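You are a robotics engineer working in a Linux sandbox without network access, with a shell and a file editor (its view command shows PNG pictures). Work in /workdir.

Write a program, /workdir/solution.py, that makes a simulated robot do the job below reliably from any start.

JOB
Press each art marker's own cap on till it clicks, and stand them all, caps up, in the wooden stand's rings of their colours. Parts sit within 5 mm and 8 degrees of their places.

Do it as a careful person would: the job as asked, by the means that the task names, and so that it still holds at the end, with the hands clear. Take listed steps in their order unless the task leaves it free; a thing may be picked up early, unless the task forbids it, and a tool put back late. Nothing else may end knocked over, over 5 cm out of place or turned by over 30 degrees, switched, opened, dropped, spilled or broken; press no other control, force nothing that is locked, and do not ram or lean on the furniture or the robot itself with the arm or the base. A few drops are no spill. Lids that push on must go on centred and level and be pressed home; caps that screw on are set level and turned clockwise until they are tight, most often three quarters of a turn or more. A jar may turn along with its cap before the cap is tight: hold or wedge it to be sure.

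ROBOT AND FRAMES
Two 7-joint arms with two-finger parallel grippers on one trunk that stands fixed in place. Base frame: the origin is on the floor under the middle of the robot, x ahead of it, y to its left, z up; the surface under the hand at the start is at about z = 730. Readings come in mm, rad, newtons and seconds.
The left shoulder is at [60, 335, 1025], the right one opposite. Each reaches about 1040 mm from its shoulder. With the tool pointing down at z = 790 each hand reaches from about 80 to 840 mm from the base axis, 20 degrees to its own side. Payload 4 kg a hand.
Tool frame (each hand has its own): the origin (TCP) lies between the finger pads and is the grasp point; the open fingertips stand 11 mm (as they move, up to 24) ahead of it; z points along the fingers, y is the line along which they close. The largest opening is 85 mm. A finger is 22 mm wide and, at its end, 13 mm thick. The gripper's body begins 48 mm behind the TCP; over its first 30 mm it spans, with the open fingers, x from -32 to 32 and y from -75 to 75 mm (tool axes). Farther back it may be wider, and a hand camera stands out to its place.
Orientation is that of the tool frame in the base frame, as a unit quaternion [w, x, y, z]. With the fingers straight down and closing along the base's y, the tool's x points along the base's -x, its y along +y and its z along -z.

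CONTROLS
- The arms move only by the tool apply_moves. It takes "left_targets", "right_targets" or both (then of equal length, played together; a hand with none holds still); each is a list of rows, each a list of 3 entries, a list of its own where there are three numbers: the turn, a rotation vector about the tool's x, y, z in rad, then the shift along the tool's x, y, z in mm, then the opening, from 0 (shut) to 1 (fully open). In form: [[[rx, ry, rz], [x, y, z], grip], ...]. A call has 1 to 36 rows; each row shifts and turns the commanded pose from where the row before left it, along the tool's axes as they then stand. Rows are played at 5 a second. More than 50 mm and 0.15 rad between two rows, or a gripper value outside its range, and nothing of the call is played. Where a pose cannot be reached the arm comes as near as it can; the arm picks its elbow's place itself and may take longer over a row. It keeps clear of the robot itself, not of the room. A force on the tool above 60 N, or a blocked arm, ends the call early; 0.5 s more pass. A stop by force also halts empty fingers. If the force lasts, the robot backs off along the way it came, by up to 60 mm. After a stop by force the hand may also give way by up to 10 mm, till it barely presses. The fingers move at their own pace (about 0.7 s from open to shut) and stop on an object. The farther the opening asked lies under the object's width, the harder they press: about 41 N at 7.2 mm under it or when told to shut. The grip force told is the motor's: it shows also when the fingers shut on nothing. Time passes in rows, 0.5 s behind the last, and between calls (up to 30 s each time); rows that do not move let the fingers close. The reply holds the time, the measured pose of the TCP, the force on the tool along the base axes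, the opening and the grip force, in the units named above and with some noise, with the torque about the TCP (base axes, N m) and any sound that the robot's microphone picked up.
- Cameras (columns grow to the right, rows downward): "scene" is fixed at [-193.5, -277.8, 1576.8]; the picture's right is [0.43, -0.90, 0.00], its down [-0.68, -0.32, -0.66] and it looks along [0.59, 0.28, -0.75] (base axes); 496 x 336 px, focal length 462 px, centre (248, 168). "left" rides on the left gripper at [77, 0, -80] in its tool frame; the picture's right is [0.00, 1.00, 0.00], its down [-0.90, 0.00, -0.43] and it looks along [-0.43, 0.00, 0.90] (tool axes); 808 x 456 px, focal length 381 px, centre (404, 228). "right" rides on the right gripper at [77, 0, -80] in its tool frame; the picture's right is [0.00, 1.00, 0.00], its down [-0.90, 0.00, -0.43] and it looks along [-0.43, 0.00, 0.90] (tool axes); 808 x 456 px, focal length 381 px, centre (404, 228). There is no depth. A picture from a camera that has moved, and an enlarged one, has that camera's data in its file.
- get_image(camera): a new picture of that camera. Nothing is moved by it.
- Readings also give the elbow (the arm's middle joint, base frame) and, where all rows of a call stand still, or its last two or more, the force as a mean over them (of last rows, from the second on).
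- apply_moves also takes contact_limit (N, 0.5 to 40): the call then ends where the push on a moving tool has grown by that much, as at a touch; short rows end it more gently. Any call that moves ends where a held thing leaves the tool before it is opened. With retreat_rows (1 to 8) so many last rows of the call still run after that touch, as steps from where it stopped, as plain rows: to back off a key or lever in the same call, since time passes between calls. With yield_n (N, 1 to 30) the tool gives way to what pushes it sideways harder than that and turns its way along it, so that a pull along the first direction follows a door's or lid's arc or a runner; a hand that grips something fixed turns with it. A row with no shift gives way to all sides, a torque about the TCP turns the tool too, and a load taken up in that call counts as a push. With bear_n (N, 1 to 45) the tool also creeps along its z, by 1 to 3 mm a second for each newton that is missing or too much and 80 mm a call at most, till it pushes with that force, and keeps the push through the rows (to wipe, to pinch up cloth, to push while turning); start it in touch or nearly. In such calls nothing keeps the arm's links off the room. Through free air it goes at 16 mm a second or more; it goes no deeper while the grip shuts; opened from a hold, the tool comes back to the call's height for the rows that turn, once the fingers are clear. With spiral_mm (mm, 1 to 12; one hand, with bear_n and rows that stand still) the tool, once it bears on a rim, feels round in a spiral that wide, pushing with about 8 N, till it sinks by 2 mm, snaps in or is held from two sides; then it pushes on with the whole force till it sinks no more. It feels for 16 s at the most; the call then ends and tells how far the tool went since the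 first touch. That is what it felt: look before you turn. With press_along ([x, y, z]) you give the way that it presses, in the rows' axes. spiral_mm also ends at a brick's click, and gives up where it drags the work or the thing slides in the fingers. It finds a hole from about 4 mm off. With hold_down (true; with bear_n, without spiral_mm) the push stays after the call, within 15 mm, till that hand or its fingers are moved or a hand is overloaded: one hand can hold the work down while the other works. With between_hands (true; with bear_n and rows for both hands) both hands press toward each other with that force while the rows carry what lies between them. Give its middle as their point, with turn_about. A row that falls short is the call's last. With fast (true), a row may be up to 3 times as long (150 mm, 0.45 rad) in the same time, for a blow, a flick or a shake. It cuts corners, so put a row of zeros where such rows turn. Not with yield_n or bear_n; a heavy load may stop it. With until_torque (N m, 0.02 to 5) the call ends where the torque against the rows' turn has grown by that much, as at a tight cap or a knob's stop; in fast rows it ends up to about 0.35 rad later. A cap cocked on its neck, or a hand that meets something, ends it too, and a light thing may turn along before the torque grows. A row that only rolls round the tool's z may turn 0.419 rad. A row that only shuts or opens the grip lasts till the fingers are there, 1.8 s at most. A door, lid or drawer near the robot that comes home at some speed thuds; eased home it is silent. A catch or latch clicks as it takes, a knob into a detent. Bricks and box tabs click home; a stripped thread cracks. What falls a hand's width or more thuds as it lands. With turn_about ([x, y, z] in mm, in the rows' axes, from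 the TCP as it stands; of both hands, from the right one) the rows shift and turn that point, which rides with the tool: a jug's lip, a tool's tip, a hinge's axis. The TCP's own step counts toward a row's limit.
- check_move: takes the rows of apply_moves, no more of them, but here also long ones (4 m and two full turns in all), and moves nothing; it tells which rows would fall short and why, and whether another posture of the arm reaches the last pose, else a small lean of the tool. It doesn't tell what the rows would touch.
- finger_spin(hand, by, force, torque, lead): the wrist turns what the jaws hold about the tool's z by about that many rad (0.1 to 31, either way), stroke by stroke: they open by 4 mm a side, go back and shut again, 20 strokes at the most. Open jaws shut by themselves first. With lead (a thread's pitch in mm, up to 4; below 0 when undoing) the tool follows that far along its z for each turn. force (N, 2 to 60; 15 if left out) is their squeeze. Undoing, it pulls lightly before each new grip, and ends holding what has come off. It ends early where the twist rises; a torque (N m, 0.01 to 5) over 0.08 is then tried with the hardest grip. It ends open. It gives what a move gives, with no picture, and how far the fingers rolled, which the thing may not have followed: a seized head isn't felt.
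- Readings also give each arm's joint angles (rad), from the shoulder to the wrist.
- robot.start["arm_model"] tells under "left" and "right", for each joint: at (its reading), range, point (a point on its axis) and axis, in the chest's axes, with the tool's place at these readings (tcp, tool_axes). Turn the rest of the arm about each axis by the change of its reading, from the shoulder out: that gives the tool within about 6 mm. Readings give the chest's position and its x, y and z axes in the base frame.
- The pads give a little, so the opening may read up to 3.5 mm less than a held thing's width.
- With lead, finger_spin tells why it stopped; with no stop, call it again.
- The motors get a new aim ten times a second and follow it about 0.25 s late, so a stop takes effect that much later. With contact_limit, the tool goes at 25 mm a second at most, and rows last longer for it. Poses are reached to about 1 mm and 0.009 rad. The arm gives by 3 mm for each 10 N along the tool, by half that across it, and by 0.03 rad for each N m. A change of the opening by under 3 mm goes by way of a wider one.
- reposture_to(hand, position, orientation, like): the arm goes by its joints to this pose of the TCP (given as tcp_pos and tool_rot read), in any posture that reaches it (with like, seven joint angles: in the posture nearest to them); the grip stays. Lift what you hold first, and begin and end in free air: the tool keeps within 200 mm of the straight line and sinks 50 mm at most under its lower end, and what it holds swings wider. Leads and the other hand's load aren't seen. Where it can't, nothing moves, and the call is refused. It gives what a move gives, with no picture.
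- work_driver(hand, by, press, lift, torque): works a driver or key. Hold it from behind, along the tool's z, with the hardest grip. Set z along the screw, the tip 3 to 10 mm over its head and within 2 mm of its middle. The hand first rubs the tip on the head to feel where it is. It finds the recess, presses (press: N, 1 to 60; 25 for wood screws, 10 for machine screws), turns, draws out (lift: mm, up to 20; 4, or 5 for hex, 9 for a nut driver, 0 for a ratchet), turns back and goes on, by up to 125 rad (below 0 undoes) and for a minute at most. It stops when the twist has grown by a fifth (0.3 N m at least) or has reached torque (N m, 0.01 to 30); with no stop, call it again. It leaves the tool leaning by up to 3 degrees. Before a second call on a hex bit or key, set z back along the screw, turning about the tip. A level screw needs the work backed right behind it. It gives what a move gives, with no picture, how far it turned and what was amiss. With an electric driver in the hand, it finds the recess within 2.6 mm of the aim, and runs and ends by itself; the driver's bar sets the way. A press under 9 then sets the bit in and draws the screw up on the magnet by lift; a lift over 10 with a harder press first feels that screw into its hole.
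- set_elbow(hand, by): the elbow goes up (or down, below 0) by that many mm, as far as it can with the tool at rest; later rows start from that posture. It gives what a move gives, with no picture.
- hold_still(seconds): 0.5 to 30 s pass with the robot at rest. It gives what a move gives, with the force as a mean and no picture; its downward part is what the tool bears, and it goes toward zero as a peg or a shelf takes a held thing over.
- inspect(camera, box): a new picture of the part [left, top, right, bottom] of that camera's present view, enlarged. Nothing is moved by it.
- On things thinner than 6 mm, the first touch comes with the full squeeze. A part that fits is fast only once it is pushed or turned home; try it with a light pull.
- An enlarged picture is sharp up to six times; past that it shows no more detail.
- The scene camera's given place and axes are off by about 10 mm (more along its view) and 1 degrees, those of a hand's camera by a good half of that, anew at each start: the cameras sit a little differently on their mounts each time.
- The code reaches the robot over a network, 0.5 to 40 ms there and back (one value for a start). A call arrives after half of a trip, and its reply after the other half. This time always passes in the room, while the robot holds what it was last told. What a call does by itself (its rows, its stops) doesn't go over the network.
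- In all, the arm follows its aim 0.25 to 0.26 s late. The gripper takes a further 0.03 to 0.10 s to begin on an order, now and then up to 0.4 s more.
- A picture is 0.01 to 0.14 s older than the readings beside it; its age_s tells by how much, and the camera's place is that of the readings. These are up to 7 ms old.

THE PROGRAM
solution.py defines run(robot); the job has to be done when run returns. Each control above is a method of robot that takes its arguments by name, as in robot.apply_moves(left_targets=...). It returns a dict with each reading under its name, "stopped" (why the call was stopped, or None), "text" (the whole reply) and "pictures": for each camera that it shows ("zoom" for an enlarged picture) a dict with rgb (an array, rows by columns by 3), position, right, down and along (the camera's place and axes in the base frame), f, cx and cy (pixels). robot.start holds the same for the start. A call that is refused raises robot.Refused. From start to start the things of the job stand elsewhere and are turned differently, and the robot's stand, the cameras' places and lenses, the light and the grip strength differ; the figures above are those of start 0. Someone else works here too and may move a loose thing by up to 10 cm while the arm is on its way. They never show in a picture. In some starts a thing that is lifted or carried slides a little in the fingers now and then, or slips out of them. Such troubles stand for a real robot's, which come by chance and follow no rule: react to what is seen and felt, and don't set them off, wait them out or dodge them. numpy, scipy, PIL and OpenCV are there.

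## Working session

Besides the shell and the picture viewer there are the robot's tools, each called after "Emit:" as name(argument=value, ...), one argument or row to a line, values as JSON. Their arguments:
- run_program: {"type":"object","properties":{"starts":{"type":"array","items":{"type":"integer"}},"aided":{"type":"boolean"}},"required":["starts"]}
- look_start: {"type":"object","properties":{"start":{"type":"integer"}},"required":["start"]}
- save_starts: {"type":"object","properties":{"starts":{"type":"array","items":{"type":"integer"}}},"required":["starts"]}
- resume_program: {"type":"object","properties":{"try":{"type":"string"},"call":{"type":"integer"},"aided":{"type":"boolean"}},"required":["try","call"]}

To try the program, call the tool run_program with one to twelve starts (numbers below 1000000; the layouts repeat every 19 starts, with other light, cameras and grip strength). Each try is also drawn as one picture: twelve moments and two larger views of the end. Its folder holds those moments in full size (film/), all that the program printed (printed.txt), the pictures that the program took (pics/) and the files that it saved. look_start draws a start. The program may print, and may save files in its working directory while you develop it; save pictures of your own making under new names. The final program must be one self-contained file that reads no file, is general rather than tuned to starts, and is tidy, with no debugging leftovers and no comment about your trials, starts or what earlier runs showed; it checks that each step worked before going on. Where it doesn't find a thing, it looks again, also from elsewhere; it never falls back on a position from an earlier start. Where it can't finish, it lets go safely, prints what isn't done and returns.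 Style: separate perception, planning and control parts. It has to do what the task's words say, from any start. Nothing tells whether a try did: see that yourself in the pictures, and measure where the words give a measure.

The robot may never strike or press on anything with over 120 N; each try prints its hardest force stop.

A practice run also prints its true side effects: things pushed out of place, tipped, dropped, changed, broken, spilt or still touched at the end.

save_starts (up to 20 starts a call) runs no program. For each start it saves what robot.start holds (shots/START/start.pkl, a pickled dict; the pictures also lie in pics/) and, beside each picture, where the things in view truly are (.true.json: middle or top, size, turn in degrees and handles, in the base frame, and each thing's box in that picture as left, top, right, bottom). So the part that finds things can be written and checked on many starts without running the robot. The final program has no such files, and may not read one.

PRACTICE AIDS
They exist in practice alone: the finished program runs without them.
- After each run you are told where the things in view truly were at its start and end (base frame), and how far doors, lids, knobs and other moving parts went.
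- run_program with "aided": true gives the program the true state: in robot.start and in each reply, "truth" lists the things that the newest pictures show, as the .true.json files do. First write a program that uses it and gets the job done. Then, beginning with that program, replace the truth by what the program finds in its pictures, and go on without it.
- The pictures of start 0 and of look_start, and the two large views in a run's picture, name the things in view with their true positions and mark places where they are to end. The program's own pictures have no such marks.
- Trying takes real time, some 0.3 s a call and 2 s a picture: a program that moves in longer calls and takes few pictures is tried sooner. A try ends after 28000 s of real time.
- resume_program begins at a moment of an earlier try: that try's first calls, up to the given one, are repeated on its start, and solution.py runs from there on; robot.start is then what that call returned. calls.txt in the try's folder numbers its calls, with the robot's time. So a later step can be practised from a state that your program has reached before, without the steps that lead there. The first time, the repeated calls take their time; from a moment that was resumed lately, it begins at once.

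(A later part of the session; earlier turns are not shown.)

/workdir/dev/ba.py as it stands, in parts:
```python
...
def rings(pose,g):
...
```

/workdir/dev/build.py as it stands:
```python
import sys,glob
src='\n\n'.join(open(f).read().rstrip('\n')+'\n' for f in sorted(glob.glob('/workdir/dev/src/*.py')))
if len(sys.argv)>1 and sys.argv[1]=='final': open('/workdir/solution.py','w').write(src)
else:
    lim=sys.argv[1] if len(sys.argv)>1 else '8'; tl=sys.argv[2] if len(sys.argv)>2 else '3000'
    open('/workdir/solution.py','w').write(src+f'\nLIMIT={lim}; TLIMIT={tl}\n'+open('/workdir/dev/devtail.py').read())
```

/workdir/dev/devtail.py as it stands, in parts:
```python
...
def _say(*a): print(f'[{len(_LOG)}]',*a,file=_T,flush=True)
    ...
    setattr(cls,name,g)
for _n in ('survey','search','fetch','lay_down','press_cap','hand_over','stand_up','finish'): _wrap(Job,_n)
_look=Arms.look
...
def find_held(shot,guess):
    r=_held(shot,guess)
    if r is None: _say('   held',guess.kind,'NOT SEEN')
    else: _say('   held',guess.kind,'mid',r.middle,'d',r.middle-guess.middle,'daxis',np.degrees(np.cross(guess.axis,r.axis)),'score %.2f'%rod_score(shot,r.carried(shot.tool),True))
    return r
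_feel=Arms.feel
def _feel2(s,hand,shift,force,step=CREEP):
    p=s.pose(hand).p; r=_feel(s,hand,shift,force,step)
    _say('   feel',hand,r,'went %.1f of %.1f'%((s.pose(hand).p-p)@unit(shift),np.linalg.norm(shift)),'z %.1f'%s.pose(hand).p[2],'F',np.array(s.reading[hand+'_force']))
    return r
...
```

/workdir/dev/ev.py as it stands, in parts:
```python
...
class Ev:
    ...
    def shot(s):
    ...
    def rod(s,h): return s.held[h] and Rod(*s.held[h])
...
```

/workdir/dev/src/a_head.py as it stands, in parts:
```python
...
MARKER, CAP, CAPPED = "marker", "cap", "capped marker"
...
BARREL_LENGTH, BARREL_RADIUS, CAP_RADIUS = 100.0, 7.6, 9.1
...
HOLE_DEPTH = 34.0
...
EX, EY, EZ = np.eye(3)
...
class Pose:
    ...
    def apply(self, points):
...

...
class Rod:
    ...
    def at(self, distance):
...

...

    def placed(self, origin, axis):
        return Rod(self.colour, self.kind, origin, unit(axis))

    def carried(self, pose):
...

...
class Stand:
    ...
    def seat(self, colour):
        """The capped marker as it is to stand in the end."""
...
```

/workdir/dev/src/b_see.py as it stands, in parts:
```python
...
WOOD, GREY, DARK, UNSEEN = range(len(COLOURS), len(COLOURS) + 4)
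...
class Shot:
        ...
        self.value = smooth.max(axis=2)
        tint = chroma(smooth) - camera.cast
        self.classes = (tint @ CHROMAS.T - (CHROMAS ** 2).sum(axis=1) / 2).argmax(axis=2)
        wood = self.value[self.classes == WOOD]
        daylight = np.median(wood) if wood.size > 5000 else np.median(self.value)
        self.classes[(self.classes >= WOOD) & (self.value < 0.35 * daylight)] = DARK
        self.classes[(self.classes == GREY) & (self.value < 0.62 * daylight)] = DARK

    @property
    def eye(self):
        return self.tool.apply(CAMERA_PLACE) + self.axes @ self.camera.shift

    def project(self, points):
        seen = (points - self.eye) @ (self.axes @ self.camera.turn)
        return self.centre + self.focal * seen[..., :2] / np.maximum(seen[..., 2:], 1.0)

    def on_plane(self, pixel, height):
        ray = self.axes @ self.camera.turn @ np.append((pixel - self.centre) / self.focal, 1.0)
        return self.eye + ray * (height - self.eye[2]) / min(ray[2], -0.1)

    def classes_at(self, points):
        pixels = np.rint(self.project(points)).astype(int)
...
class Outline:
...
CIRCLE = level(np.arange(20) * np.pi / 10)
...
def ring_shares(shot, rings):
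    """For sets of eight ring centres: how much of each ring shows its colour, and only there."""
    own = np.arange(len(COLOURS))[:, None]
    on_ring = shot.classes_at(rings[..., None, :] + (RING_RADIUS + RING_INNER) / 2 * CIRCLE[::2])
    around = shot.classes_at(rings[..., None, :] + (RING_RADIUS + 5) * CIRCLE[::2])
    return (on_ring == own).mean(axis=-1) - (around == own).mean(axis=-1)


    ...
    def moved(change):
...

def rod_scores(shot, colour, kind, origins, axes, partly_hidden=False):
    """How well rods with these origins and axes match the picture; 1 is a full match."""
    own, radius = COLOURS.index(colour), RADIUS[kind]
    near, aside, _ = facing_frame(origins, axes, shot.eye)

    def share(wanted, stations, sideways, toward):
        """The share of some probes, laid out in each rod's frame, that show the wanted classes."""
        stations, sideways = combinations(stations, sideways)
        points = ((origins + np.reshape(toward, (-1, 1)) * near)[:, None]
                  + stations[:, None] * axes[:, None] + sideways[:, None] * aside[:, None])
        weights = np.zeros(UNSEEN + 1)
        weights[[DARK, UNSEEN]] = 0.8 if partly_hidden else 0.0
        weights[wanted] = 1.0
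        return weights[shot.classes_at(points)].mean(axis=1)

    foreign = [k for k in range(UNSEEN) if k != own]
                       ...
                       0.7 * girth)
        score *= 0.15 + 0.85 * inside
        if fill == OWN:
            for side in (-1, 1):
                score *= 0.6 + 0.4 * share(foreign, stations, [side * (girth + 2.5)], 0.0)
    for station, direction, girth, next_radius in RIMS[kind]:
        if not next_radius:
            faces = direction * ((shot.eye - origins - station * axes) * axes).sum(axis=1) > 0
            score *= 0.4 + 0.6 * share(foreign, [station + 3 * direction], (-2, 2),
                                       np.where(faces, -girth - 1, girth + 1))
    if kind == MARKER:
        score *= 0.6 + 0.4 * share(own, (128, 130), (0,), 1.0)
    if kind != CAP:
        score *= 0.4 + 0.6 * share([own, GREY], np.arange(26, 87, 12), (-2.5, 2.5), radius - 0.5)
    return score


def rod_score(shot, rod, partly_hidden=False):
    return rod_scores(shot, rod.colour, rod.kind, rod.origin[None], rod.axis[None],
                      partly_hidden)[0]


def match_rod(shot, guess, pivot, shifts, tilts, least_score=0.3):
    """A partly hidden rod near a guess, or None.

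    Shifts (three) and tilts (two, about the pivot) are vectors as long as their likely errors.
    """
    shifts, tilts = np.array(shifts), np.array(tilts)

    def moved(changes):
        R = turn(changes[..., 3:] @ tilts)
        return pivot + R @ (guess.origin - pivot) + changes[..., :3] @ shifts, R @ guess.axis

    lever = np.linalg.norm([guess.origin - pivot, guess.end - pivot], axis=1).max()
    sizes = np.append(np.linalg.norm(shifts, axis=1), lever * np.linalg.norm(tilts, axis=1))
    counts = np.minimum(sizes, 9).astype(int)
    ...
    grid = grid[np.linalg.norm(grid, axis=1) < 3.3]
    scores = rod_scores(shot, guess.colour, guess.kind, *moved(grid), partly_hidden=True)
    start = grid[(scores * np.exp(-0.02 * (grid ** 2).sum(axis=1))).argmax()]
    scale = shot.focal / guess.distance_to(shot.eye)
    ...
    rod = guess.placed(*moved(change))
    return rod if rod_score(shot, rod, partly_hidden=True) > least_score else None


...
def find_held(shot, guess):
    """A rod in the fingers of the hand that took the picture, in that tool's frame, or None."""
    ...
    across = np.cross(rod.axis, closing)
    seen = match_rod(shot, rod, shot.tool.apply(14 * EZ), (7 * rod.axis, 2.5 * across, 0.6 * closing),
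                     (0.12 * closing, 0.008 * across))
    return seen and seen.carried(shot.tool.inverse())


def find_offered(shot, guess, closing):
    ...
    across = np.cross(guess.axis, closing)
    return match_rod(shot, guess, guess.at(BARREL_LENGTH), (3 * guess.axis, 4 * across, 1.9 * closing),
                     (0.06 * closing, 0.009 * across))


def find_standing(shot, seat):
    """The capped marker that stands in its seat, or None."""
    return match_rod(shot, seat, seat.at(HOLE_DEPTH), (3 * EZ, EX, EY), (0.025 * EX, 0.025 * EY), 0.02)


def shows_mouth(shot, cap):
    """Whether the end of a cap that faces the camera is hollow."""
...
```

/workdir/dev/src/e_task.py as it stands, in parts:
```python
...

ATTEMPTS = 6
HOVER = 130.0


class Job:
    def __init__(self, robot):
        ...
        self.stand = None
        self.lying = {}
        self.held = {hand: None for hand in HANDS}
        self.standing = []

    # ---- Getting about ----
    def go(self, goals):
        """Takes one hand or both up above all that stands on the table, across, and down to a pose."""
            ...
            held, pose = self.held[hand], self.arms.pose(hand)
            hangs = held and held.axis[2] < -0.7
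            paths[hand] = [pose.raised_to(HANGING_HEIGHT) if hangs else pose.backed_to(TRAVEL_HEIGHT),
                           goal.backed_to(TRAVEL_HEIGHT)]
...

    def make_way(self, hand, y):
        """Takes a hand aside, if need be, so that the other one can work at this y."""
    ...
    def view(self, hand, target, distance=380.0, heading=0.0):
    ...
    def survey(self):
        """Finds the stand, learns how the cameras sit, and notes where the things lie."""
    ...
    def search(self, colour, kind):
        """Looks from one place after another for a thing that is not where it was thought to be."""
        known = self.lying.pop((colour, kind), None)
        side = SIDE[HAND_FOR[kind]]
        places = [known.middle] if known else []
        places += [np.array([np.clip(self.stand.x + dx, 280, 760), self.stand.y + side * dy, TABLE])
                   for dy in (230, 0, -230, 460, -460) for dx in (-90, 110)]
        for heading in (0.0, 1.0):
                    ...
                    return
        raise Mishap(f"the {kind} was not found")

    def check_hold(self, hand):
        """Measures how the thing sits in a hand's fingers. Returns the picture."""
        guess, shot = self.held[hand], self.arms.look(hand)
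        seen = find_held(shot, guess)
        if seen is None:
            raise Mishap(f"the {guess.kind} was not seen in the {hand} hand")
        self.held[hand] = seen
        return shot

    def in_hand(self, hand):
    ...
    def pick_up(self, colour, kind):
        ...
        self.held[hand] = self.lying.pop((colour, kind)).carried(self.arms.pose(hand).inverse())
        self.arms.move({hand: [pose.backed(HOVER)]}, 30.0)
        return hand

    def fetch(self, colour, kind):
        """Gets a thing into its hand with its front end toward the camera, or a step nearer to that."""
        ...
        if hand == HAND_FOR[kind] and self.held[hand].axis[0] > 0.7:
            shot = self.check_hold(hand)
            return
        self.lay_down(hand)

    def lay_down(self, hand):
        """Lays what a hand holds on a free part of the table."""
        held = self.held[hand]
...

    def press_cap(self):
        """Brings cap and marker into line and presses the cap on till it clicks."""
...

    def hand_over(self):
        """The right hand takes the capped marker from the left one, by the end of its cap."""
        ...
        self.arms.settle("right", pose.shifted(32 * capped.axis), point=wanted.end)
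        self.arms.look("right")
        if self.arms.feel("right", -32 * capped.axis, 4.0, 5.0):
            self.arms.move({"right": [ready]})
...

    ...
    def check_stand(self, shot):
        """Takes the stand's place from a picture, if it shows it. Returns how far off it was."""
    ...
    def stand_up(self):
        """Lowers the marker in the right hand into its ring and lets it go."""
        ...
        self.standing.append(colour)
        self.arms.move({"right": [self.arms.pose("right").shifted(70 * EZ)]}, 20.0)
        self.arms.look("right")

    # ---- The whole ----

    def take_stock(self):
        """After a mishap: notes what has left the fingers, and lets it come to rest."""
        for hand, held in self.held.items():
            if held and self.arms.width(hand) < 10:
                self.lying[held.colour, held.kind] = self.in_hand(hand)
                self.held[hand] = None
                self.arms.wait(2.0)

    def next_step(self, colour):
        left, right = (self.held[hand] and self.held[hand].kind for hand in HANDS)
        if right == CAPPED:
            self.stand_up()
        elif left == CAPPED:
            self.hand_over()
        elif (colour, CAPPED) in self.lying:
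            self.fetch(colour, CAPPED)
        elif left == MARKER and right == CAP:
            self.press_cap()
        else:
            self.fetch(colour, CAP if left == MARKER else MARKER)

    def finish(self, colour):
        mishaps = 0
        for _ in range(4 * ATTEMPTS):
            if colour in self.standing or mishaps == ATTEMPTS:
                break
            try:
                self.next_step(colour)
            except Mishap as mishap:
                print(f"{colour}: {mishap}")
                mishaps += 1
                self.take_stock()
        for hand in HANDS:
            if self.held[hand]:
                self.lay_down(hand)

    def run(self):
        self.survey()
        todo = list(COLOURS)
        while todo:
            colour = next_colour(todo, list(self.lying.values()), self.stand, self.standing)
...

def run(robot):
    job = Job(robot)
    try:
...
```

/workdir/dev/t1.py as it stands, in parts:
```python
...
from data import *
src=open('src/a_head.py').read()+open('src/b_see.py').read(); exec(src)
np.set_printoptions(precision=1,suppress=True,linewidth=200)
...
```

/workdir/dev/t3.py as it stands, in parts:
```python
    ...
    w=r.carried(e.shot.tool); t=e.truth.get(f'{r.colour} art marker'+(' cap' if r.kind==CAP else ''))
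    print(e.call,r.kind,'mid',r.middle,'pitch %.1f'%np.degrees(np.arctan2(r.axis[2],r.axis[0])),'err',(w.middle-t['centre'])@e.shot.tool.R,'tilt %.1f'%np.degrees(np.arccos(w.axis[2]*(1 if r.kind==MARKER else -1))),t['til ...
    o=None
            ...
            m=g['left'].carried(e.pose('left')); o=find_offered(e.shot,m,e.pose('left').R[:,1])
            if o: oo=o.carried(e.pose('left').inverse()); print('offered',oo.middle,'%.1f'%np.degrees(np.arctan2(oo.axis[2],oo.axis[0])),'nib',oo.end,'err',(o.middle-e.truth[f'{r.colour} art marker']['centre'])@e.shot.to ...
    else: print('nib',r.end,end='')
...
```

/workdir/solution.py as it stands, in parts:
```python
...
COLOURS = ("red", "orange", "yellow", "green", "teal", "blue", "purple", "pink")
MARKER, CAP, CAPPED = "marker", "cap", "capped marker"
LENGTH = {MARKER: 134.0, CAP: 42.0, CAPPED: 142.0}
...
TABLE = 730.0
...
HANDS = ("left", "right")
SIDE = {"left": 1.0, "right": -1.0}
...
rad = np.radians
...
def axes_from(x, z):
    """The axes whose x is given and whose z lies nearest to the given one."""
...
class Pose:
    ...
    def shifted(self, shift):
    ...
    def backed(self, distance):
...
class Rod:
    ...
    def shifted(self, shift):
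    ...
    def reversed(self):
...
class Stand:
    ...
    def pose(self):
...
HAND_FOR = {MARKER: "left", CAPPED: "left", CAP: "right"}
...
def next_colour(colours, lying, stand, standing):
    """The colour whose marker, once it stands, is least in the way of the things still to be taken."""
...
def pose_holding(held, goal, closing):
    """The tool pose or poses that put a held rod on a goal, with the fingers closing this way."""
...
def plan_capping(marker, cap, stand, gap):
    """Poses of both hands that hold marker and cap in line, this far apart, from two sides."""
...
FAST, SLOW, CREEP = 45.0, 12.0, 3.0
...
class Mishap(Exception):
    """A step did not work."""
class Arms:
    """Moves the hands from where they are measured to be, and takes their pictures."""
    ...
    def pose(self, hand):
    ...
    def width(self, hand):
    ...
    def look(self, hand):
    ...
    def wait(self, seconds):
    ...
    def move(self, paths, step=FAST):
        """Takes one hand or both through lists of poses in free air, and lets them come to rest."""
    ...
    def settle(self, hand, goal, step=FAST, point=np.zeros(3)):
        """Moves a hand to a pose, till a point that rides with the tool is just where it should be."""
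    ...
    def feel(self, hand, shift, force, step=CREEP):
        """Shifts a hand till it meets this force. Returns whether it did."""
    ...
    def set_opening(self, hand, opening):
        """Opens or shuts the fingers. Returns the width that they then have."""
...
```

View /workdir/dev/m.png

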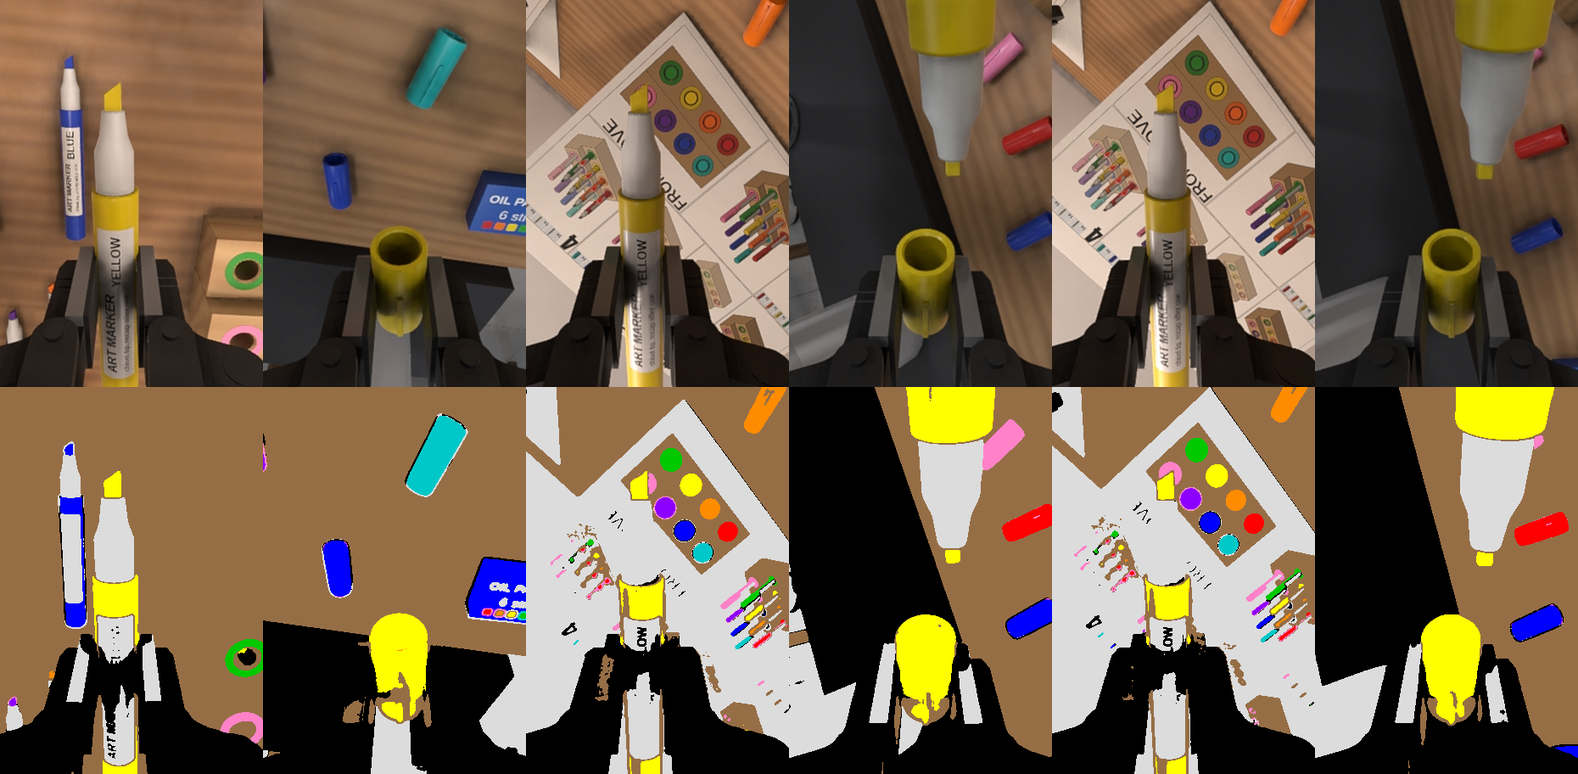

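```bash
cd /workdir/dev; python3 - <<'E'
s=open('src/b_see.py').read()
s=s.replace('''def rod_scores(shot, colour, kind, origins, axes, partly_hidden=False):
    """How well rods with these origins and axes match the picture; 1 is a full match."""''','''def rod_scores(shot, colour, kind, origins, axes, hidden=None):
    """How well rods with these origins and axes match the picture; 1 is a full match.

    A rod with a hidden stretch (from, to) need not show there, nor be wholly in the picture.
    """''')
s=s.replace('''        weights[[DARK, UNSEEN]] = 0.8 if partly_hidden else 0.0
        weights[wanted] = 1.0
        return weights[shot.classes_at(points)].mean(axis=1)
''','''        weights[UNSEEN] = 0.8 if hidden else 0.0
        weights[wanted] = 1.0
        excused = 0.7 * ((hidden[0] < stations) & (stations < hidden[1])) if hidden else 0.0
        return np.maximum(weights[shot.classes_at(points)], excused).mean(axis=1)
''')
s=s.replace('''            score *= 0.4 + 0.6 * share(foreign, [station + 3 * direction], (-2, 2),
                                       np.where(faces, -girth - 1, girth + 1))
''','''            edge = np.where(faces, -1, 1)
            score *= 0.4 + 0.6 * share(foreign, [station + 3 * direction], (-2, 2), edge * (girth + 1))
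            score *= 0.5 + 0.5 * share(own, [station - 2 * direction], (-2, 2), edge * (girth - 2))
''')
s=s.replace('''def rod_score(shot, rod, partly_hidden=False):
    return rod_scores(shot, rod.colour, rod.kind, rod.origin[None], rod.axis[None],
                      partly_hidden)[0]


def match_rod(shot, guess, pivot, shifts, tilts, least_score=0.3):''','''def rod_score(shot, rod, hidden=None):
    return rod_scores(shot, rod.colour, rod.kind, rod.origin[None], rod.axis[None], hidden)[0]


def match_rod(shot, guess, hidden, pivot, shifts, tilts, least_score=0.1):''')
s=s.replace("*moved(grid), partly_hidden=True)","*moved(grid), hidden)")
s=s.replace("rod_score(shot, rod, partly_hidden=True) > least_score","rod_score(shot, rod, hidden) > least_score")
s=s.replace('''    seen = match_rod(shot, rod, shot.tool.apply(14 * EZ), (7 * rod.axis, 2.5 * across, 0.6 * closing),
                     (0.12 * closing, 0.008 * across))''','''    hidden = (-9, 22) if rod.kind == CAP else (120, 150) if guess.hangs else (-9, 88)
    seen = match_rod(shot, rod, hidden, shot.tool.apply(14 * EZ),
                     (7 * rod.axis, 2.5 * across, 0.6 * closing), (0.12 * closing, 0.008 * across))''')
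s=s.replace('''    return match_rod(shot, guess, guess.at(BARREL_LENGTH), (3 * guess.axis, 4 * across, 1.9 * closing),
                     (0.06 * closing, 0.009 * across))''','''    return match_rod(shot, guess, (-9, 88), guess.at(BARREL_LENGTH),
                     (3 * guess.axis, 4 * across, 1.9 * closing), (0.06 * closing, 0.009 * across))''')
s=s.replace('''    return match_rod(shot, seat, seat.at(HOLE_DEPTH), (3 * EZ, EX, EY), (0.025 * EX, 0.025 * EY), 0.02)''','''    return match_rod(shot, seat, (-9, 88), seat.at(HOLE_DEPTH), (3 * EZ, EX, EY),
                     (0.025 * EX, 0.025 * EY))''')
s=s.replace('''    return (on_ring == own).mean(axis=-1) - (around == own).mean(axis=-1)
''','''    within = shot.classes_at(rings[..., None, :] + 3 * CIRCLE[::5])
    return ((on_ring == own).mean(axis=-1) - (around == own).mean(axis=-1)
            - (within == own).mean(axis=-1)).clip(0)
''')
open('src/b_see.py','w').write(s)
s=open('src/a_head.py').read()
s=s.replace('''    def placed(self, origin, axis):''','''    @property
    def hangs(self):
        """Of a rod in a tool's frame: whether it points away along the fingers."""
        return self.axis[2] < -0.7

    def placed(self, origin, axis):''')
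open('src/a_head.py','w').write(s)
s=open('t3.py').read()
s=s.replace("rod_score(e.shot,w,True)","rod_score(e.shot,w,(-9,22 if w.kind==CAP else 88))").replace("rod_score(e.shot,o,True)","rod_score(e.shot,o,(-9,88))")
open('t3.py','w').write(s)
s=open('devtail.py').read()
s=s.replace("rod_score(shot,r.carried(shot.tool),True)","rod_score(shot,r.carried(shot.tool),(-9,22) if r.kind==CAP else (120,150) if r.hangs else (-9,88))")
open('devtail.py','w').write(s)
E
python3 t3.py 008; timeout 500 python3 t1.py
```

```text
36 marker mid [ 2.9  0.1 16.7] pitch 5.0 err [ 0.5 -0.1 -1. ] tilt 90.1 90 sc 0.64 0.4s nib [69.6 -0.4 22.5]
46 cap mid [ 1.7  0.  18.4] pitch -15.7 err [1.3 0.5 1. ] tilt 90.6 90 sc 0.70 0.3s True 
52 marker mid [ 2.7 -0.  17.6] pitch 1.7 err [ 0.9  0.  -0.5] tilt 119.8 120 sc 0.47 0.2s nib [69.7  0.1 19.5]
53 cap mid [ 2.5 -0.  18.1] pitch -22.7 err [1.9 0.3 2.7] tilt 121.4 118 sc 0.82 0.2s True offered [ 0.8 -0.5 18. ] 1.6 nib [67.7  0.  19.8] err [ 0.9 -0.1 -0.7] sc 0.35
60 marker mid [ 2.6 -0.  18. ] pitch 1.2 err [1.1 0.2 0.4] tilt 119.8 120 sc 0.47 0.3s nib [69.6  0.1 19.4]
61 cap mid [ 2.   0.  17.2] pitch -17.8 err [1.  0.5 0.8] tilt 120.7 121 sc 0.79 0.2s True offered [ 0.8 -0.3 17.9] 1.7 nib [67.8  0.2 19.9] err [ 0.6  0.3 -0.3] sc 0.34
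67 marker mid [ 3.2  0.1 19.9] pitch -2.7 err [ 2.  -0.2  2. ] tilt 117.5 120 sc 0.48 0.4s nib [70.1  0.1 16.7]
68 cap mid [ 2.  -0.  17.4] pitch -19.1 err [ 1.1 -0.1  1.3] tilt 128.1 127 sc 0.79 0.3s True offered [ 0.9  0.4 17.9] 1.4 nib [67.9  0.8 19.6] err [0.3 0.  0.1] sc 0.34
80 marker mid [ 2.5  0.  18.4] pitch 0.6 err [ 0.9 -0.1  0.9] tilt 117.0 118 sc 0.44 0.4s nib [69.5  0.3 19.2]
81 cap mid [ 2.5 -0.  18.1] pitch -22.7 err [2.1 0.2 2.2] tilt 119.8 116 sc 0.82 0.3s True offered [ 1.2 -0.3 17.4] 1.6 nib [68.2  0.2 19.3] err [ 1.1 -0.4 -0. ] sc 0.33
0 left True 3.0s [ 0.1 -0.  -0.2] [-0.1  0.1 -1.2] stand:[-0.   0.1 -0.1][-0.2 -0.2 -0.2][-0.6  0.2 -0.1][ 0.2 -0.3 -0.1][ 0.5 -0.1 -0.2][ 0.4  0.3 -0.2][ 0.   0.3 -0.1][ 0.3  0.4 -0.1]
       -- 0,-0,0 -0,-1,0 -0,-0,-0 1,-0,-1 0,0,-0 -- 1,-0,-0 3.8s
       -- 0,0,0 -- -0,0,-0 0,-1,-0 -- 0,0,-0 -- 2.3s
0 right True 2.8s [-0.2  0.  -0.2] [-0.2 -0.4  1.1] stand:[ 0.2  0.2 -0. ][ 0.2  0.  -0.1][-0.2  0.1 -0.1][ 0.1  0.3 -0.1][-0.3  0.3 -0.1][ 0.2  0.2 -0.1][ 0.1  0.3 -0.1][ 0.1  0.2 -0.1]
       1,-0,0 1,0,-0 1,0,0 0,-0,-1 1,-0,-0 0,-0,0 1,-0,1 ? 3.4s
       1,-0,0 -0,0,-0 -0,0,0 -0,0,-0 -0,0,-0 -0,-0,0 0,-0,0 ? 1.7s
6 left True 2.8s [0. 0. 0.] [-0.  0. -0.] stand:[-0.2 -0.6  0. ][-0.4 -0.4 -0. ][-0.3 -0.4 -0. ][-0.1 -0.6 -0. ][-0.3 -0.4  0. ][ 0.  -0.4 -0. ][-0.1 -0.4 -0.1][-0.1 -0.3  0. ]
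       -- -- -- -0,0,-0 -0,-0,0 -- -- -0,1,-0 2.0s
       -- 0,-0,0 0,0,0 -1,-0,-0 -1,-0,0 -- -1,0,0 -- 2.8s
6 right True 2.6s [0.1 0.  0. ] [0.  0.1 0.2] stand:[-0.2 -0.3 -0. ][-0.5 -0.5 -0. ][-0.4 -0.6 -0. ][-0.2 -0.3 -0.1][-0.4 -0.5 -0.1][-0.4 -0.2 -0. ][-0.1 -0.5  0. ][-0.3 -0.4 -0.2]
       -1,-0,0 -0,-0,-1 0,-1,-0 -1,-0,-0 1,-0,0 0,0,-0 0,1,-0 ? 1.9s
       -1,-0,0 -0,-0,-0 -0,-0,1 -1,-0,-0 1,-0,1 -0,0,0 0,1,-0 ? 1.6s
10 left True 2.4s [ 0.   0.  -0.1] [-0.1 -0.  -0.3] stand:[ 0.4 -0.8  0. ][ 0.1 -0.3  0.1][-0.2 -0.2  0.1][-0.1 -0.5  0.2][ 0.1 -0.4  0.1][ 0.1 -0.5  0.1][ 0.2 -0.6  0.1][-0.1 -0.7  0.2]
       1,-1,-0 1,-0,0 1,-1,-1 1,0,0 1,-0,-0 1,0,-0 0,-0,0 1,-0,0 3.7s
       0,-1,-1 -0,0,0 -0,-1,-0 -0,0,0 -0,-0,-0 -0,0,-0 -1,-0,0 -0,-1,-0 2.8s
10 right True 2.0s [-0.1  0.  -0.2] [-0.3 -0.3  1. ] stand:[-0.  -0.5  0.2][-0.2 -0.4  0.3][-0.8 -0.6  0.3][ 0.  -0.   0.2][-0.   0.   0.2][ 0.4 -0.4  0.2][ 0.2 -0.8  0.2][ 0.1 -0.7  0.2]
       0,-0,0 1,-1,0 1,-0,-0 1,-1,-0 1,-1,-0 1,-0,0 1,-0,-0 ? 2.2s
       1,-1,0 1,-1,-0 0,-0,-1 -- 1,-1,0 1,-0,-0 1,-0,0 ? 1.7s
13 left True 2.6s [-0.2  0.   0.1] [ 0.  -0.2  1. ] stand:[-0.  -0.7  0.3][-0.4 -0.3  0.3][-0.7 -0.2  0.3][-0.4 -0.4  0.4][-0.7 -0.6  0.4][-0.5 -0.4  0.4][-0.2 -0.6  0.4][-0.4 -0.7  0.5]
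       0,-0,-0 -- -- 1,-0,0 0,-0,0 1,-0,0 1,0,1 -- 3.3s
       -0,-1,-0 0,-1,0 -- 0,-1,0 -1,-1,0 -- 0,-0,0 -- 2.1s
13 right True 2.2s [0.1 0.  0. ] [-0.1  0.1 -0.5] stand:[-0.9 -0.7  0.4][-0.7 -0.2  0.4][-0.9 -0.3  0.4][-0.5 -0.1  0.4][-0.5 -0.2  0.4][-0.3 -0.4  0.4][-0.4 -0.8  0.4][-0.2 -0.9  0.3]
       -0,-1,0 0,-0,0 1,-0,-1 -0,-1,-0 1,-1,-1 0,-1,-0 0,-0,-0 ? 2.7s
       1,-0,0 0,-0,-0 1,-0,-1 1,-1,0 0,-0,-0 1,-1,-1 1,-0,-0 ? 1.7s
17 left True 2.5s [-0.1 -0.1  0.2] [ 0.4 -0.4  0.7] stand:[ 0.   0.5 -0.2][-0.   0.3 -0.2][-0.2  0.2 -0.1][ 0.3 -0.1 -0.1][ 0.1 -0.  -0.1][ 0.7  0.3 -0.1][ 0.3  0.6 -0.1][ 0.3  0.6 -0.1]
       0,0,-0 -- 1,-0,-0 -0,1,0 -- 0,-0,-0 0,0,0 0,-0,0 3.4s
       -- 0,1,-0 -- -0,1,0 0,-0,-0 -- -0,0,0 -- 2.1s
17 right True 2.4s [ 0.2 -0.   0.2] [ 0.1  0.2 -1.2] stand:[0.1 0.2 0. ][-0.   0.4  0. ][-0.3  0.3  0.1][0.3 0.5 0. ][0.3 0.6 0. ][0.5 0.3 0. ][0.2 0.  0.1][ 0.3  0.1 -0. ]
       1,0,1 1,-0,-0 1,-0,-0 0,0,0 1,-0,1 1,0,0 0,-0,-0 -- 3.2s
       1,0,1 0,0,-0 1,-0,-0 -0,0,0 1,-0,-0 1,0,0 0,0,-0 ? 1.5s
3 left True 2.4s [-0.1 -0.1  0.2] [ 0.2 -0.2  0.4] stand:[ 0.5 -0.6 -0.2][ 0.3 -0.6 -0.1][ 0.1 -0.3 -0.1][ 0.5 -0.5 -0. ][ 0.5 -0.5 -0.1][ 0.5 -0.2 -0.1][ 0.3 -0.3 -0.1][ 0.5 -0.5 -0.1]
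       1,-0,-0 0,-0,0 0,-1,-1 -- -0,-0,-0 -0,-0,-1 0,-0,-0 1,-0,0 3.6s
       -- -0,-0,1 -- 0,0,-0 -0,-0,-0 -- -0,-0,-0 -- 1.8s
3 right True 2.5s [ 0.2 -0.1  0.2] [ 0.3  0.6 -1.9] stand:[ 0.3 -0.5  0. ][ 0.4 -0.4 -0.1][ 0.  -0.4 -0. ][ 0.5 -0.3 -0.1][ 0.5 -0.2 -0.1][ 0.4 -0.4 -0. ][ 0.4 -0.5 -0. ][ 0.5 -0.5 -0.2]
       1,0,0 2,-0,-0 1,-0,-1 0,-1,-1 2,-0,1 -0,0,-0 1,-1,-0 ? 3.0s
       1,0,0 1,0,0 0,-0,-0 0,-1,-1 1,0,0 -0,1,-0 1,-0,-1 ? 1.7s
4 left True 2.2s [ 0.1  0.1 -0.2] [-0.3  0.1 -0.5] stand:[-0.1  1.2 -0.4][-0.   0.9 -0.3][-0.6  0.6 -0.3][-0.1  0.5 -0.3][-0.3  0.7 -0.3][ 0.2  0.9 -0.3][ 0.1  1.1 -0.3][ 0.4  1.5 -0.2]
       1,1,-0 -- 1,1,-0 1,1,0 1,1,-0 1,1,-0 1,1,0 1,1,0 3.2s
       -- 0,0,0 -- -0,0,0 0,0,0 -- 0,1,0 -- 2.1s
4 right True 2.5s [-0.3  0.1 -0.3] [-0.4 -0.7  1.6] stand:[ 0.1  1.4 -0.2][-0.1  0.7 -0.2][-0.5  0.7 -0.2][ 0.1  1.  -0.2][-0.3  1.1 -0.2][-0.   0.9 -0.2][ 0.   0.9 -0.2][-0.6  1.6 -0.2]
       2,0,1 1,1,-0 2,0,-0 1,1,-0 2,1,0 1,0,0 1,1,-0 ? 3.2s
       1,0,0 1,1,-0 1,0,0 0,1,0 -- 1,0,0 0,1,0 ? 1.6s
```

```bash
cd /workdir/dev; python3 - <<'E'
s=open('src/e_task.py').read()
def rep(a,b):
    global s
    assert s.count(a)==1,(s.count(a),a)
    s=s.replace(a,b)
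rep('''        self.lying = {}
        self.held = {hand: None for hand in HANDS}
        self.standing = []
''','''        self.lying, self.last_seen = {}, {}
        self.held = {hand: None for hand in HANDS}
        self.capped, self.standing = set(), []
''')
rep('''            hangs = held and held.axis[2] < -0.7
''','''            hangs = held and held.hangs
''')
rep('''        known = self.lying.pop((colour, kind), None)
        side = SIDE[HAND_FOR[kind]]
        places = [known.middle] if known else []
''','''        known = self.lying.pop((colour, kind), None)
        last = known.middle if known else self.last_seen.get((colour, kind))
        side = SIDE[HAND_FOR[kind]]
        places = [] if last is None else [np.append(last[:2], TABLE)]
''')
rep('''        raise Mishap(f"the {kind} was not found")
''','''        if kind == CAPPED:
            self.capped.discard(colour)
        raise Mishap(f"the {kind} was not found")
''')
rep('''        guess, shot = self.held[hand], self.arms.look(hand)
        seen = find_held(shot, guess)
        if seen is None:
            raise Mishap(f"the {guess.kind} was not seen in the {hand} hand")
        self.held[hand] = seen
        return shot
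''','''        guess = self.held[hand]
        if self.arms.width(hand) < EMPTY:
            raise Mishap(f"the {guess.kind} has left the {hand} hand")
        shot = self.arms.look(hand)
        seen = find_held(shot, guess)
        if seen is None:
            raise Mishap(f"the {guess.kind} was not seen in the {hand} hand")
        self.held[hand] = seen
        self.last_seen[seen.colour, seen.kind] = shot.tool.p
        return shot
''')
rep('''HOVER = 130.0
''','''HOVER = 130.0
EMPTY = 8.0
''')
rep('''        self.arms.move({hand: [pose.backed(HOVER)]}, 30.0)
        return hand
''','''        self.last_seen[colour, kind] = pose.p
        self.arms.move({hand: [pose.backed(HOVER)]}, 30.0)
        return hand
''')
rep('''            shot = self.check_hold(hand)
            return
        self.lay_down(hand)
''','''            shot = self.check_hold(hand)
            if kind != CAP or shows_mouth(shot, self.in_hand(hand)):
                return
            self.held[hand] = self.held[hand].reversed()
        self.lay_down(hand)
''')
a=s.index('    def press_cap(self):'); b=s.index('    def hand_over(self):')
s=s[:a]+'''    def line_up(self):
        """Brings the cap's mouth just in front of the nib. Returns the marker as it was seen."""
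        self.check_hold("left")
        shot = self.check_hold("right")
        marker, cap = self.in_hand("left"), self.held["right"]
        marker = find_offered(shot, marker, self.arms.pose("left").R[:, 1]) or marker
        in_line = cap.placed(marker.end + (LENGTH[CAP] + 5) * marker.axis, -marker.axis)
        self.arms.settle("right", pose_holding(cap, in_line, self.arms.pose("right").R[:, 1]),
                         SLOW, cap.end)
        return marker

    def push_home(self, marker):
        """Pushes the cap along the marker. Returns whether it clicked; if not, takes it off again."""
        start = self.arms.pose("right")
        self.arms.sounds = ""
        for force in (10.0, 16.0):
            to_go = (self.in_hand("right").origin - marker.at(LENGTH[CAPPED])) @ marker.axis
            self.arms.feel("right", -(max(to_go, 0.0) + 1.5 * force) * marker.axis, force)
            if "snap" in self.arms.sounds:
                return True
            if (self.in_hand("right").origin - marker.at(LENGTH[CAPPED])) @ marker.axis > 6:
                break
        self.arms.move({"right": [start, start.shifted(20 * marker.axis)]}, SLOW)
        return False

    def press_cap(self):
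        """Brings cap and marker together and presses the cap on till it clicks."""
        poses = plan_capping(self.held["left"], self.held["right"], self.stand, 25.0)
        self.make_way("right", poses["left"].p[1] + 60)
        self.go({hand: poses[hand].backed(70) for hand in HANDS})
        self.arms.move({hand: [poses[hand]] for hand in HANDS})
        if not any(self.push_home(self.line_up()) for _ in range(3)):
            raise Mishap("the cap did not click")
        self.held["left"].kind, self.held["right"] = CAPPED, None
        self.capped.add(self.held["left"].colour)
        self.arms.set_opening("right", 40)
        self.arms.move({"right": [self.arms.pose("right").backed(90)]}, 25.0)

'''+s[b:]
rep('''        self.arms.look("right")
        if self.arms.feel''','''        if self.arms.feel''')
rep('''        self.arms.move({"right": [self.arms.pose("right").shifted(70 * EZ)]}, 20.0)
        self.arms.look("right")
''','''        self.arms.move({"right": [self.arms.pose("right").shifted(70 * EZ)]}, 20.0)
        if not find_standing(self.arms.look("right"), self.stand.seat(colour)):
            self.inspect([colour])

    def inspect(self, colours):
        """Looks from several sides whether these markers stand. Those that don't are to do again."""
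        doubtful = list(colours)
        for hand, heading in (("right", 90), ("left", -90), ("right", 30), ("left", -30)):
            if not doubtful:
                return
            shot = self.view(hand, self.stand.pose.p + 90 * EZ, 300.0, rad(heading))
            self.check_stand(shot)
            doubtful = [colour for colour in doubtful
                        if not find_standing(shot, self.stand.seat(colour))]
        for colour in doubtful:
            print(f"{colour}: the marker was not seen standing in its ring")
            self.standing.remove(colour)
''')
a=s.index('    def take_stock(self):'); b=s.index('def run(robot):')
s=s[:a]+'''    def take_stock(self):
        """Notes what has left the fingers, and lets it come to rest."""
        for hand, held in self.held.items():
            if held and self.arms.width(hand) < EMPTY:
                print(f"{held.colour}: the {held.kind} slipped out of the {hand} hand")
                self.held[hand] = None
                self.arms.wait(2.0)

    def next_step(self, colour):
        left, right = (self.held[hand] and self.held[hand].kind for hand in HANDS)
        if right == CAPPED:
            self.stand_up()
        elif left == CAPPED:
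            self.hand_over()
        elif colour in self.capped:
            self.fetch(colour, CAPPED)
        elif left == MARKER and right == CAP:
            self.press_cap()
        else:
            self.fetch(colour, CAP if left == MARKER else MARKER)

    def finish(self, colour):
        """Works on one colour till its marker stands or too much has gone wrong."""
        mishaps = 0
        for _ in range(4 * ATTEMPTS):
            if colour in self.standing or mishaps == ATTEMPTS:
                break
            try:
                self.next_step(colour)
            except Mishap as mishap:
                print(f"{colour}: {mishap}")
                mishaps += 1
            self.take_stock()
        for hand in HANDS:
            if self.held[hand]:
                self.lay_down(hand)

    def run(self):
        self.survey()
        for _ in range(ROUNDS):
            todo = [colour for colour in COLOURS if colour not in self.standing]
            if not todo:
                break
            while todo:
                colour = next_colour(todo, list(self.lying.values()), self.stand, self.standing)
                todo.remove(colour)
                self.finish(colour)
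            self.inspect(self.standing)
        for hand in HANDS:
            self.make_way(hand, self.stand.y)


'''+s[b:]
rep("ATTEMPTS = 6\n","ROUNDS, ATTEMPTS = 2, 6\n")
open('src/e_task.py','w').write(s)
s=open('src/b_see.py').read()
rep("2.5 * across, 0.6 * closing)","2.5 * across, 0.8 * closing)")
open('src/b_see.py','w').write(s)
s=open('devtail.py').read()
rep("'stand_up','finish')","'stand_up','inspect','finish')")
rep("_feel=Arms.feel\n",'''_off=find_offered
def find_offered(shot,guess,closing):
    r=_off(shot,guess,closing)
    _say('   offered',*(('NOT SEEN',) if r is None else ('dnib',(r.end-guess.end)@axes_from(guess.axis,closing),'score %.2f'%rod_score(shot,r,(-9,88)))))
    return r
_std=find_standing
def find_standing(shot,seat):
    r=_std(shot,seat)
    _say('   standing',seat.colour,*(('NOT SEEN',) if r is None else ('dtop',r.end-seat.end,'score %.2f'%rod_score(shot,r,(-9,88)))))
    return r
_feel=Arms.feel
''')
rep("'F',np.array(s.reading[hand+'_force']))","'F',np.array(s.reading[hand+'_force']),'tip',_JOB[0].held[hand] and _JOB[0].in_hand(hand).origin)")
open('devtail.py','w').write(s)
E
python3 build.py 2 260; python3 -c "import ast;ast.parse(open('/workdir/solution.py').read())"
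```

```text
(no output)
```

Emit:
run_program(
  starts=[0,6,13],
  aided=true,
)

```text
start 0: the program ran to its end; ended at 260 s after 158 calls; force stops 0; side effects: none; picture: runs/009_start0/film.png
truly, at the start (base frame, mm): marker stand middle [388.0, -24.0, 761.0], turned 88.0 degrees; red art marker middle [485.0, 242.0, 738.0], turned -87.0 degrees; orange art marker middle [307.0, 181.0, 738.0], turned -82.0 degrees; yellow art marker middle [485.0, 134.0, 738.0], turned -88.0 degrees; green art marker middle [281.0, 278.0, 738.0], turned -84.0 degrees; teal art marker middle [334.0, 125.0, 738.0], turned -95.0 degrees; blue art marker middle [486.0, 169.0, 738.0], turned -89.0 degrees; purple art marker middle [277.0, 226.0, 738.0], turned -90.0 degrees; pink art marker middle [526.0, 306.0, 738.0], turned -93.0 degrees; red art marker cap middle [291.0, -197.0, 740.0], turned 88.0 degrees; orange art marker cap middle [445.0, -246.0, 740.0], turned 96.0 degrees; yellow art marker cap middle [291.0, -315.0, 740.0], turned 102.0 degrees; green art marker cap middle [395.0, -150.0, 740.0], turned 85.0 degrees; teal art marker cap middle [360.0, -321.0, 740.0], turned 77.0 degrees; blue art marker cap middle [264.0, -273.0, 740.0], turned 101.0 degrees; purple art marker cap middle [351.0, -212.0, 740.0], turned 97.0 degrees
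truly, at the end (base frame, mm): marker stand middle [388.0, -24.0, 761.0], turned 88.0 degrees; red art marker middle [485.0, 242.0, 738.0], turned -87.0 degrees; orange art marker middle [307.0, 181.0, 738.0], turned -82.0 degrees; yellow art marker middle [413.0, -3.0, 805.0], turned -90.0 degrees; green art marker middle [281.0, 278.0, 738.0], turned -84.0 degrees; teal art marker middle [334.0, 125.0, 738.0], turned -95.0 degrees; blue art marker middle [486.0, 169.0, 738.0], turned -89.0 degrees; purple art marker middle [277.0, 226.0, 738.0], turned -90.0 degrees; pink art marker middle [526.0, 306.0, 738.0], turned -93.0 degrees; red art marker cap middle [291.0, -197.0, 740.0], turned 88.0 degrees; orange art marker cap middle [445.0, -246.0, 740.0], turned 96.0 degrees; yellow art marker cap middle [413.0, -2.0, 859.0], turned -180.0 degrees; green art marker cap middle [395.0, -150.0, 740.0], turned 85.0 degrees; teal art marker cap middle [360.0, -321.0, 740.0], turned 77.0 degrees; blue art marker cap middle [264.0, -273.0, 740.0], turned 101.0 degrees; purple art marker cap middle [351.0, -212.0, 740.0], turned 97.0 degrees
yellow: the cap did not click
yellow: the cap did not click
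CRASH ^^^^^^^^^^^^^^^
  File "solution.py", line 1030, in move
    trouble = self._play({hand: self._rows(hand, goals, step) + [self._still(hand)]
                          for hand, goals in paths.items()})
  File "solution.py", line 1018, in _play
    self.reading = self.robot.apply_moves(**targets, **options)
                   ~~~~~~~~~~~~~~~~~~~~~~^^^^^^^^^^^^^^^^^^^^^^
  File "solution.py", line 1490, in f
    if rep.get('t',0)>TLIMIT: raise TimeoutError('time limit of the trial')
                              ^^^^^^^^^^^^^^^^^^^^^^^^^^^^^^^^^^^^^^^^^^^^^
TimeoutError: time limit of the trial

start 6: the program ran to its end; ended at 260 s after 167 calls; force stops 0; side effects: none; picture: runs/009_start6/film.png
truly, at the start (base frame, mm): marker stand middle [680.0, -34.0, 761.0], turned 5.0 degrees; red art marker middle [757.0, 236.0, 738.0], turned -82.0 degrees; orange art marker middle [598.0, 172.0, 738.0], turned -92.0 degrees; yellow art marker middle [735.0, 94.0, 738.0], turned -90.0 degrees; green art marker middle [569.0, 301.0, 738.0], turned -83.0 degrees; teal art marker middle [665.0, 131.0, 738.0], turned -92.0 degrees; blue art marker middle [767.0, 172.0, 738.0], turned -92.0 degrees; purple art marker middle [590.0, 243.0, 738.0], turned -86.0 degrees; pink art marker middle [754.0, 277.0, 738.0], turned -91.0 degrees; red art marker cap middle [596.0, -216.0, 740.0], turned 92.0 degrees; orange art marker cap middle [658.0, -272.0, 740.0], turned 86.0 degrees; yellow art marker cap middle [525.0, -346.0, 740.0], turned 100.0 degrees; green art marker cap middle [689.0, -125.0, 740.0], turned 86.0 degrees; teal art marker cap middle [718.0, -312.0, 740.0], turned 80.0 degrees; blue art marker cap middle [520.0, -258.0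, 740.0], turned 98.0 degrees; purple art marker cap middle [699.0, -188.0, 740.0], turned 102.0 degrees
truly, at the end (base frame, mm): marker stand middle [680.0, -34.0, 761.0], turned 5.0 degrees; red art marker middle [616.0, -65.0, 805.0], turned -91.0 degrees; orange art marker middle [660.0, -61.0, 805.0], turned -29.0 degrees; yellow art marker middle [735.0, 94.0, 738.0], turned -90.0 degrees; green art marker middle [569.0, 301.0, 738.0], turned -83.0 degrees; teal art marker middle [665.0, 131.0, 738.0], turned -92.0 degrees; blue art marker middle [767.0, 172.0, 738.0], turned -92.0 degrees; purple art marker middle [590.0, 243.0, 738.0], turned -86.0 degrees; pink art marker middle [754.0, 277.0, 738.0], turned -91.0 degrees; red art marker cap middle [616.0, -64.0, 859.0], turned 179.0 degrees; orange art marker cap middle [660.0, -61.0, 859.0], turned -120.0 degrees; yellow art marker cap middle [525.0, -346.0, 740.0], turned 100.0 degrees; green art marker cap middle [689.0, -125.0, 740.0], turned 86.0 degrees; teal art marker cap middle [718.0, -312.0, 740.0], turned 80.0 degrees; blue art marker cap middle [520.0, -258.0, 740.0], turned 98.0 degrees; purple art marker cap middle [699.0, -188.0, 740.0], turned 102.0 degrees
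CRASH ~~~~~~~~^^^^^^^
  File "solution.py", line 1030, in move
    trouble = self._play({hand: self._rows(hand, goals, step) + [self._still(hand)]
                          for hand, goals in paths.items()})
  File "solution.py", line 1018, in _play
    self.reading = self.robot.apply_moves(**targets, **options)
                   ~~~~~~~~~~~~~~~~~~~~~~^^^^^^^^^^^^^^^^^^^^^^
  File "solution.py", line 1490, in f
    if rep.get('t',0)>TLIMIT: raise TimeoutError('time limit of the trial')
                              ^^^^^^^^^^^^^^^^^^^^^^^^^^^^^^^^^^^^^^^^^^^^^
TimeoutError: time limit of the trial

start 13: the program ran to its end; ended at 264 s after 150 calls; force stops 0; side effects: am orange/cap is still touched; picture: runs/009_start13/film.png
truly, at the start (base frame, mm): marker stand middle [468.0, 54.0, 761.0], turned -173.0 degrees; red art marker middle [520.0, 330.0, 738.0], turned -88.0 degrees; orange art marker middle [370.0, 282.0, 738.0], turned -91.0 degrees; yellow art marker middle [528.0, 198.0, 738.0], turned -94.0 degrees; green art marker middle [338.0, 382.0, 738.0], turned -85.0 degrees; teal art marker middle [328.0, 179.0, 738.0], turned -79.0 degrees; blue art marker middle [534.0, 251.0, 738.0], turned -92.0 degrees; purple art marker middle [360.0, 332.0, 738.0], turned -98.0 degrees; pink art marker middle [548.0, 376.0, 738.0], turned -92.0 degrees; red art marker cap middle [313.0, -103.0, 740.0], turned 86.0 degrees; orange art marker cap middle [440.0, -161.0, 740.0], turned 87.0 degrees; yellow art marker cap middle [283.0, -225.0, 740.0], turned 96.0 degrees; green art marker cap middle [447.0, -47.0, 740.0], turned 84.0 degrees; teal art marker cap middle [480.0, -240.0, 740.0], turned 94.0 degrees; blue art marker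 cap middle [292.0, -181.0, 740.0], turned 99.0 degrees; purple art marker cap middle [379.0, -112.0, 740.0], turned 90.0 degrees
truly, at the end (base frame, mm): marker stand middle [468.0, 54.0, 761.0], turned -173.0 degrees; red art marker middle [530.0, 86.0, 805.0], turned -74.0 degrees; orange art marker middle [487.0, 80.0, 805.0], turned -30.0 degrees; yellow art marker middle [528.0, 198.0, 738.0], turned -94.0 degrees; green art marker middle [338.0, 382.0, 738.0], turned -85.0 degrees; blue art marker middle [534.0, 251.0, 738.0], turned -92.0 degrees; red art marker cap middle [530.0, 87.0, 859.0], turned -166.0 degrees; orange art marker cap middle [487.0, 81.0, 859.0], turned -126.0 degrees; yellow art marker cap middle [283.0, -225.0, 740.0], turned 96.0 degrees; green art marker cap middle [447.0, -47.0, 740.0], turned 84.0 degrees; teal art marker cap middle [480.0, -240.0, 740.0], turned 94.0 degrees; blue art marker cap middle [292.0, -181.0, 740.0], turned 99.0 degrees; purple art marker cap middle [379.0, -112.0, 740.0], turned 90.0 degrees; pink art marker cap middle [325.0, -59.0, 740.0], turned 102.0 degrees; marker leaflet middle [722.0, 2.0, 863.0], turned -89.0 degrees; nib tin middle [515.0, -320.0, 738.0], turned -87.0 degrees
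CRASH  ~~~~~~~~~~^^^^^^^^^^^^^^^^^^^^^^^^^^^^^^^^^^^^^^^^^^^^^^^^^^^^^^^^^^^^
               press_along=(self.pose(hand).R.T @ -EZ).tolist())
               ^^^^^^^^^^^^^^^^^^^^^^^^^^^^^^^^^^^^^^^^^^^^^^^^^
  File "solution.py", line 1018, in _play
    self.reading = self.robot.apply_moves(**targets, **options)
                   ~~~~~~~~~~~~~~~~~~~~~~^^^^^^^^^^^^^^^^^^^^^^
  File "solution.py", line 1490, in f
    if rep.get('t',0)>TLIMIT: raise TimeoutError('time limit of the trial')
                              ^^^^^^^^^^^^^^^^^^^^^^^^^^^^^^^^^^^^^^^^^^^^^
TimeoutError: time limit of the trial
```

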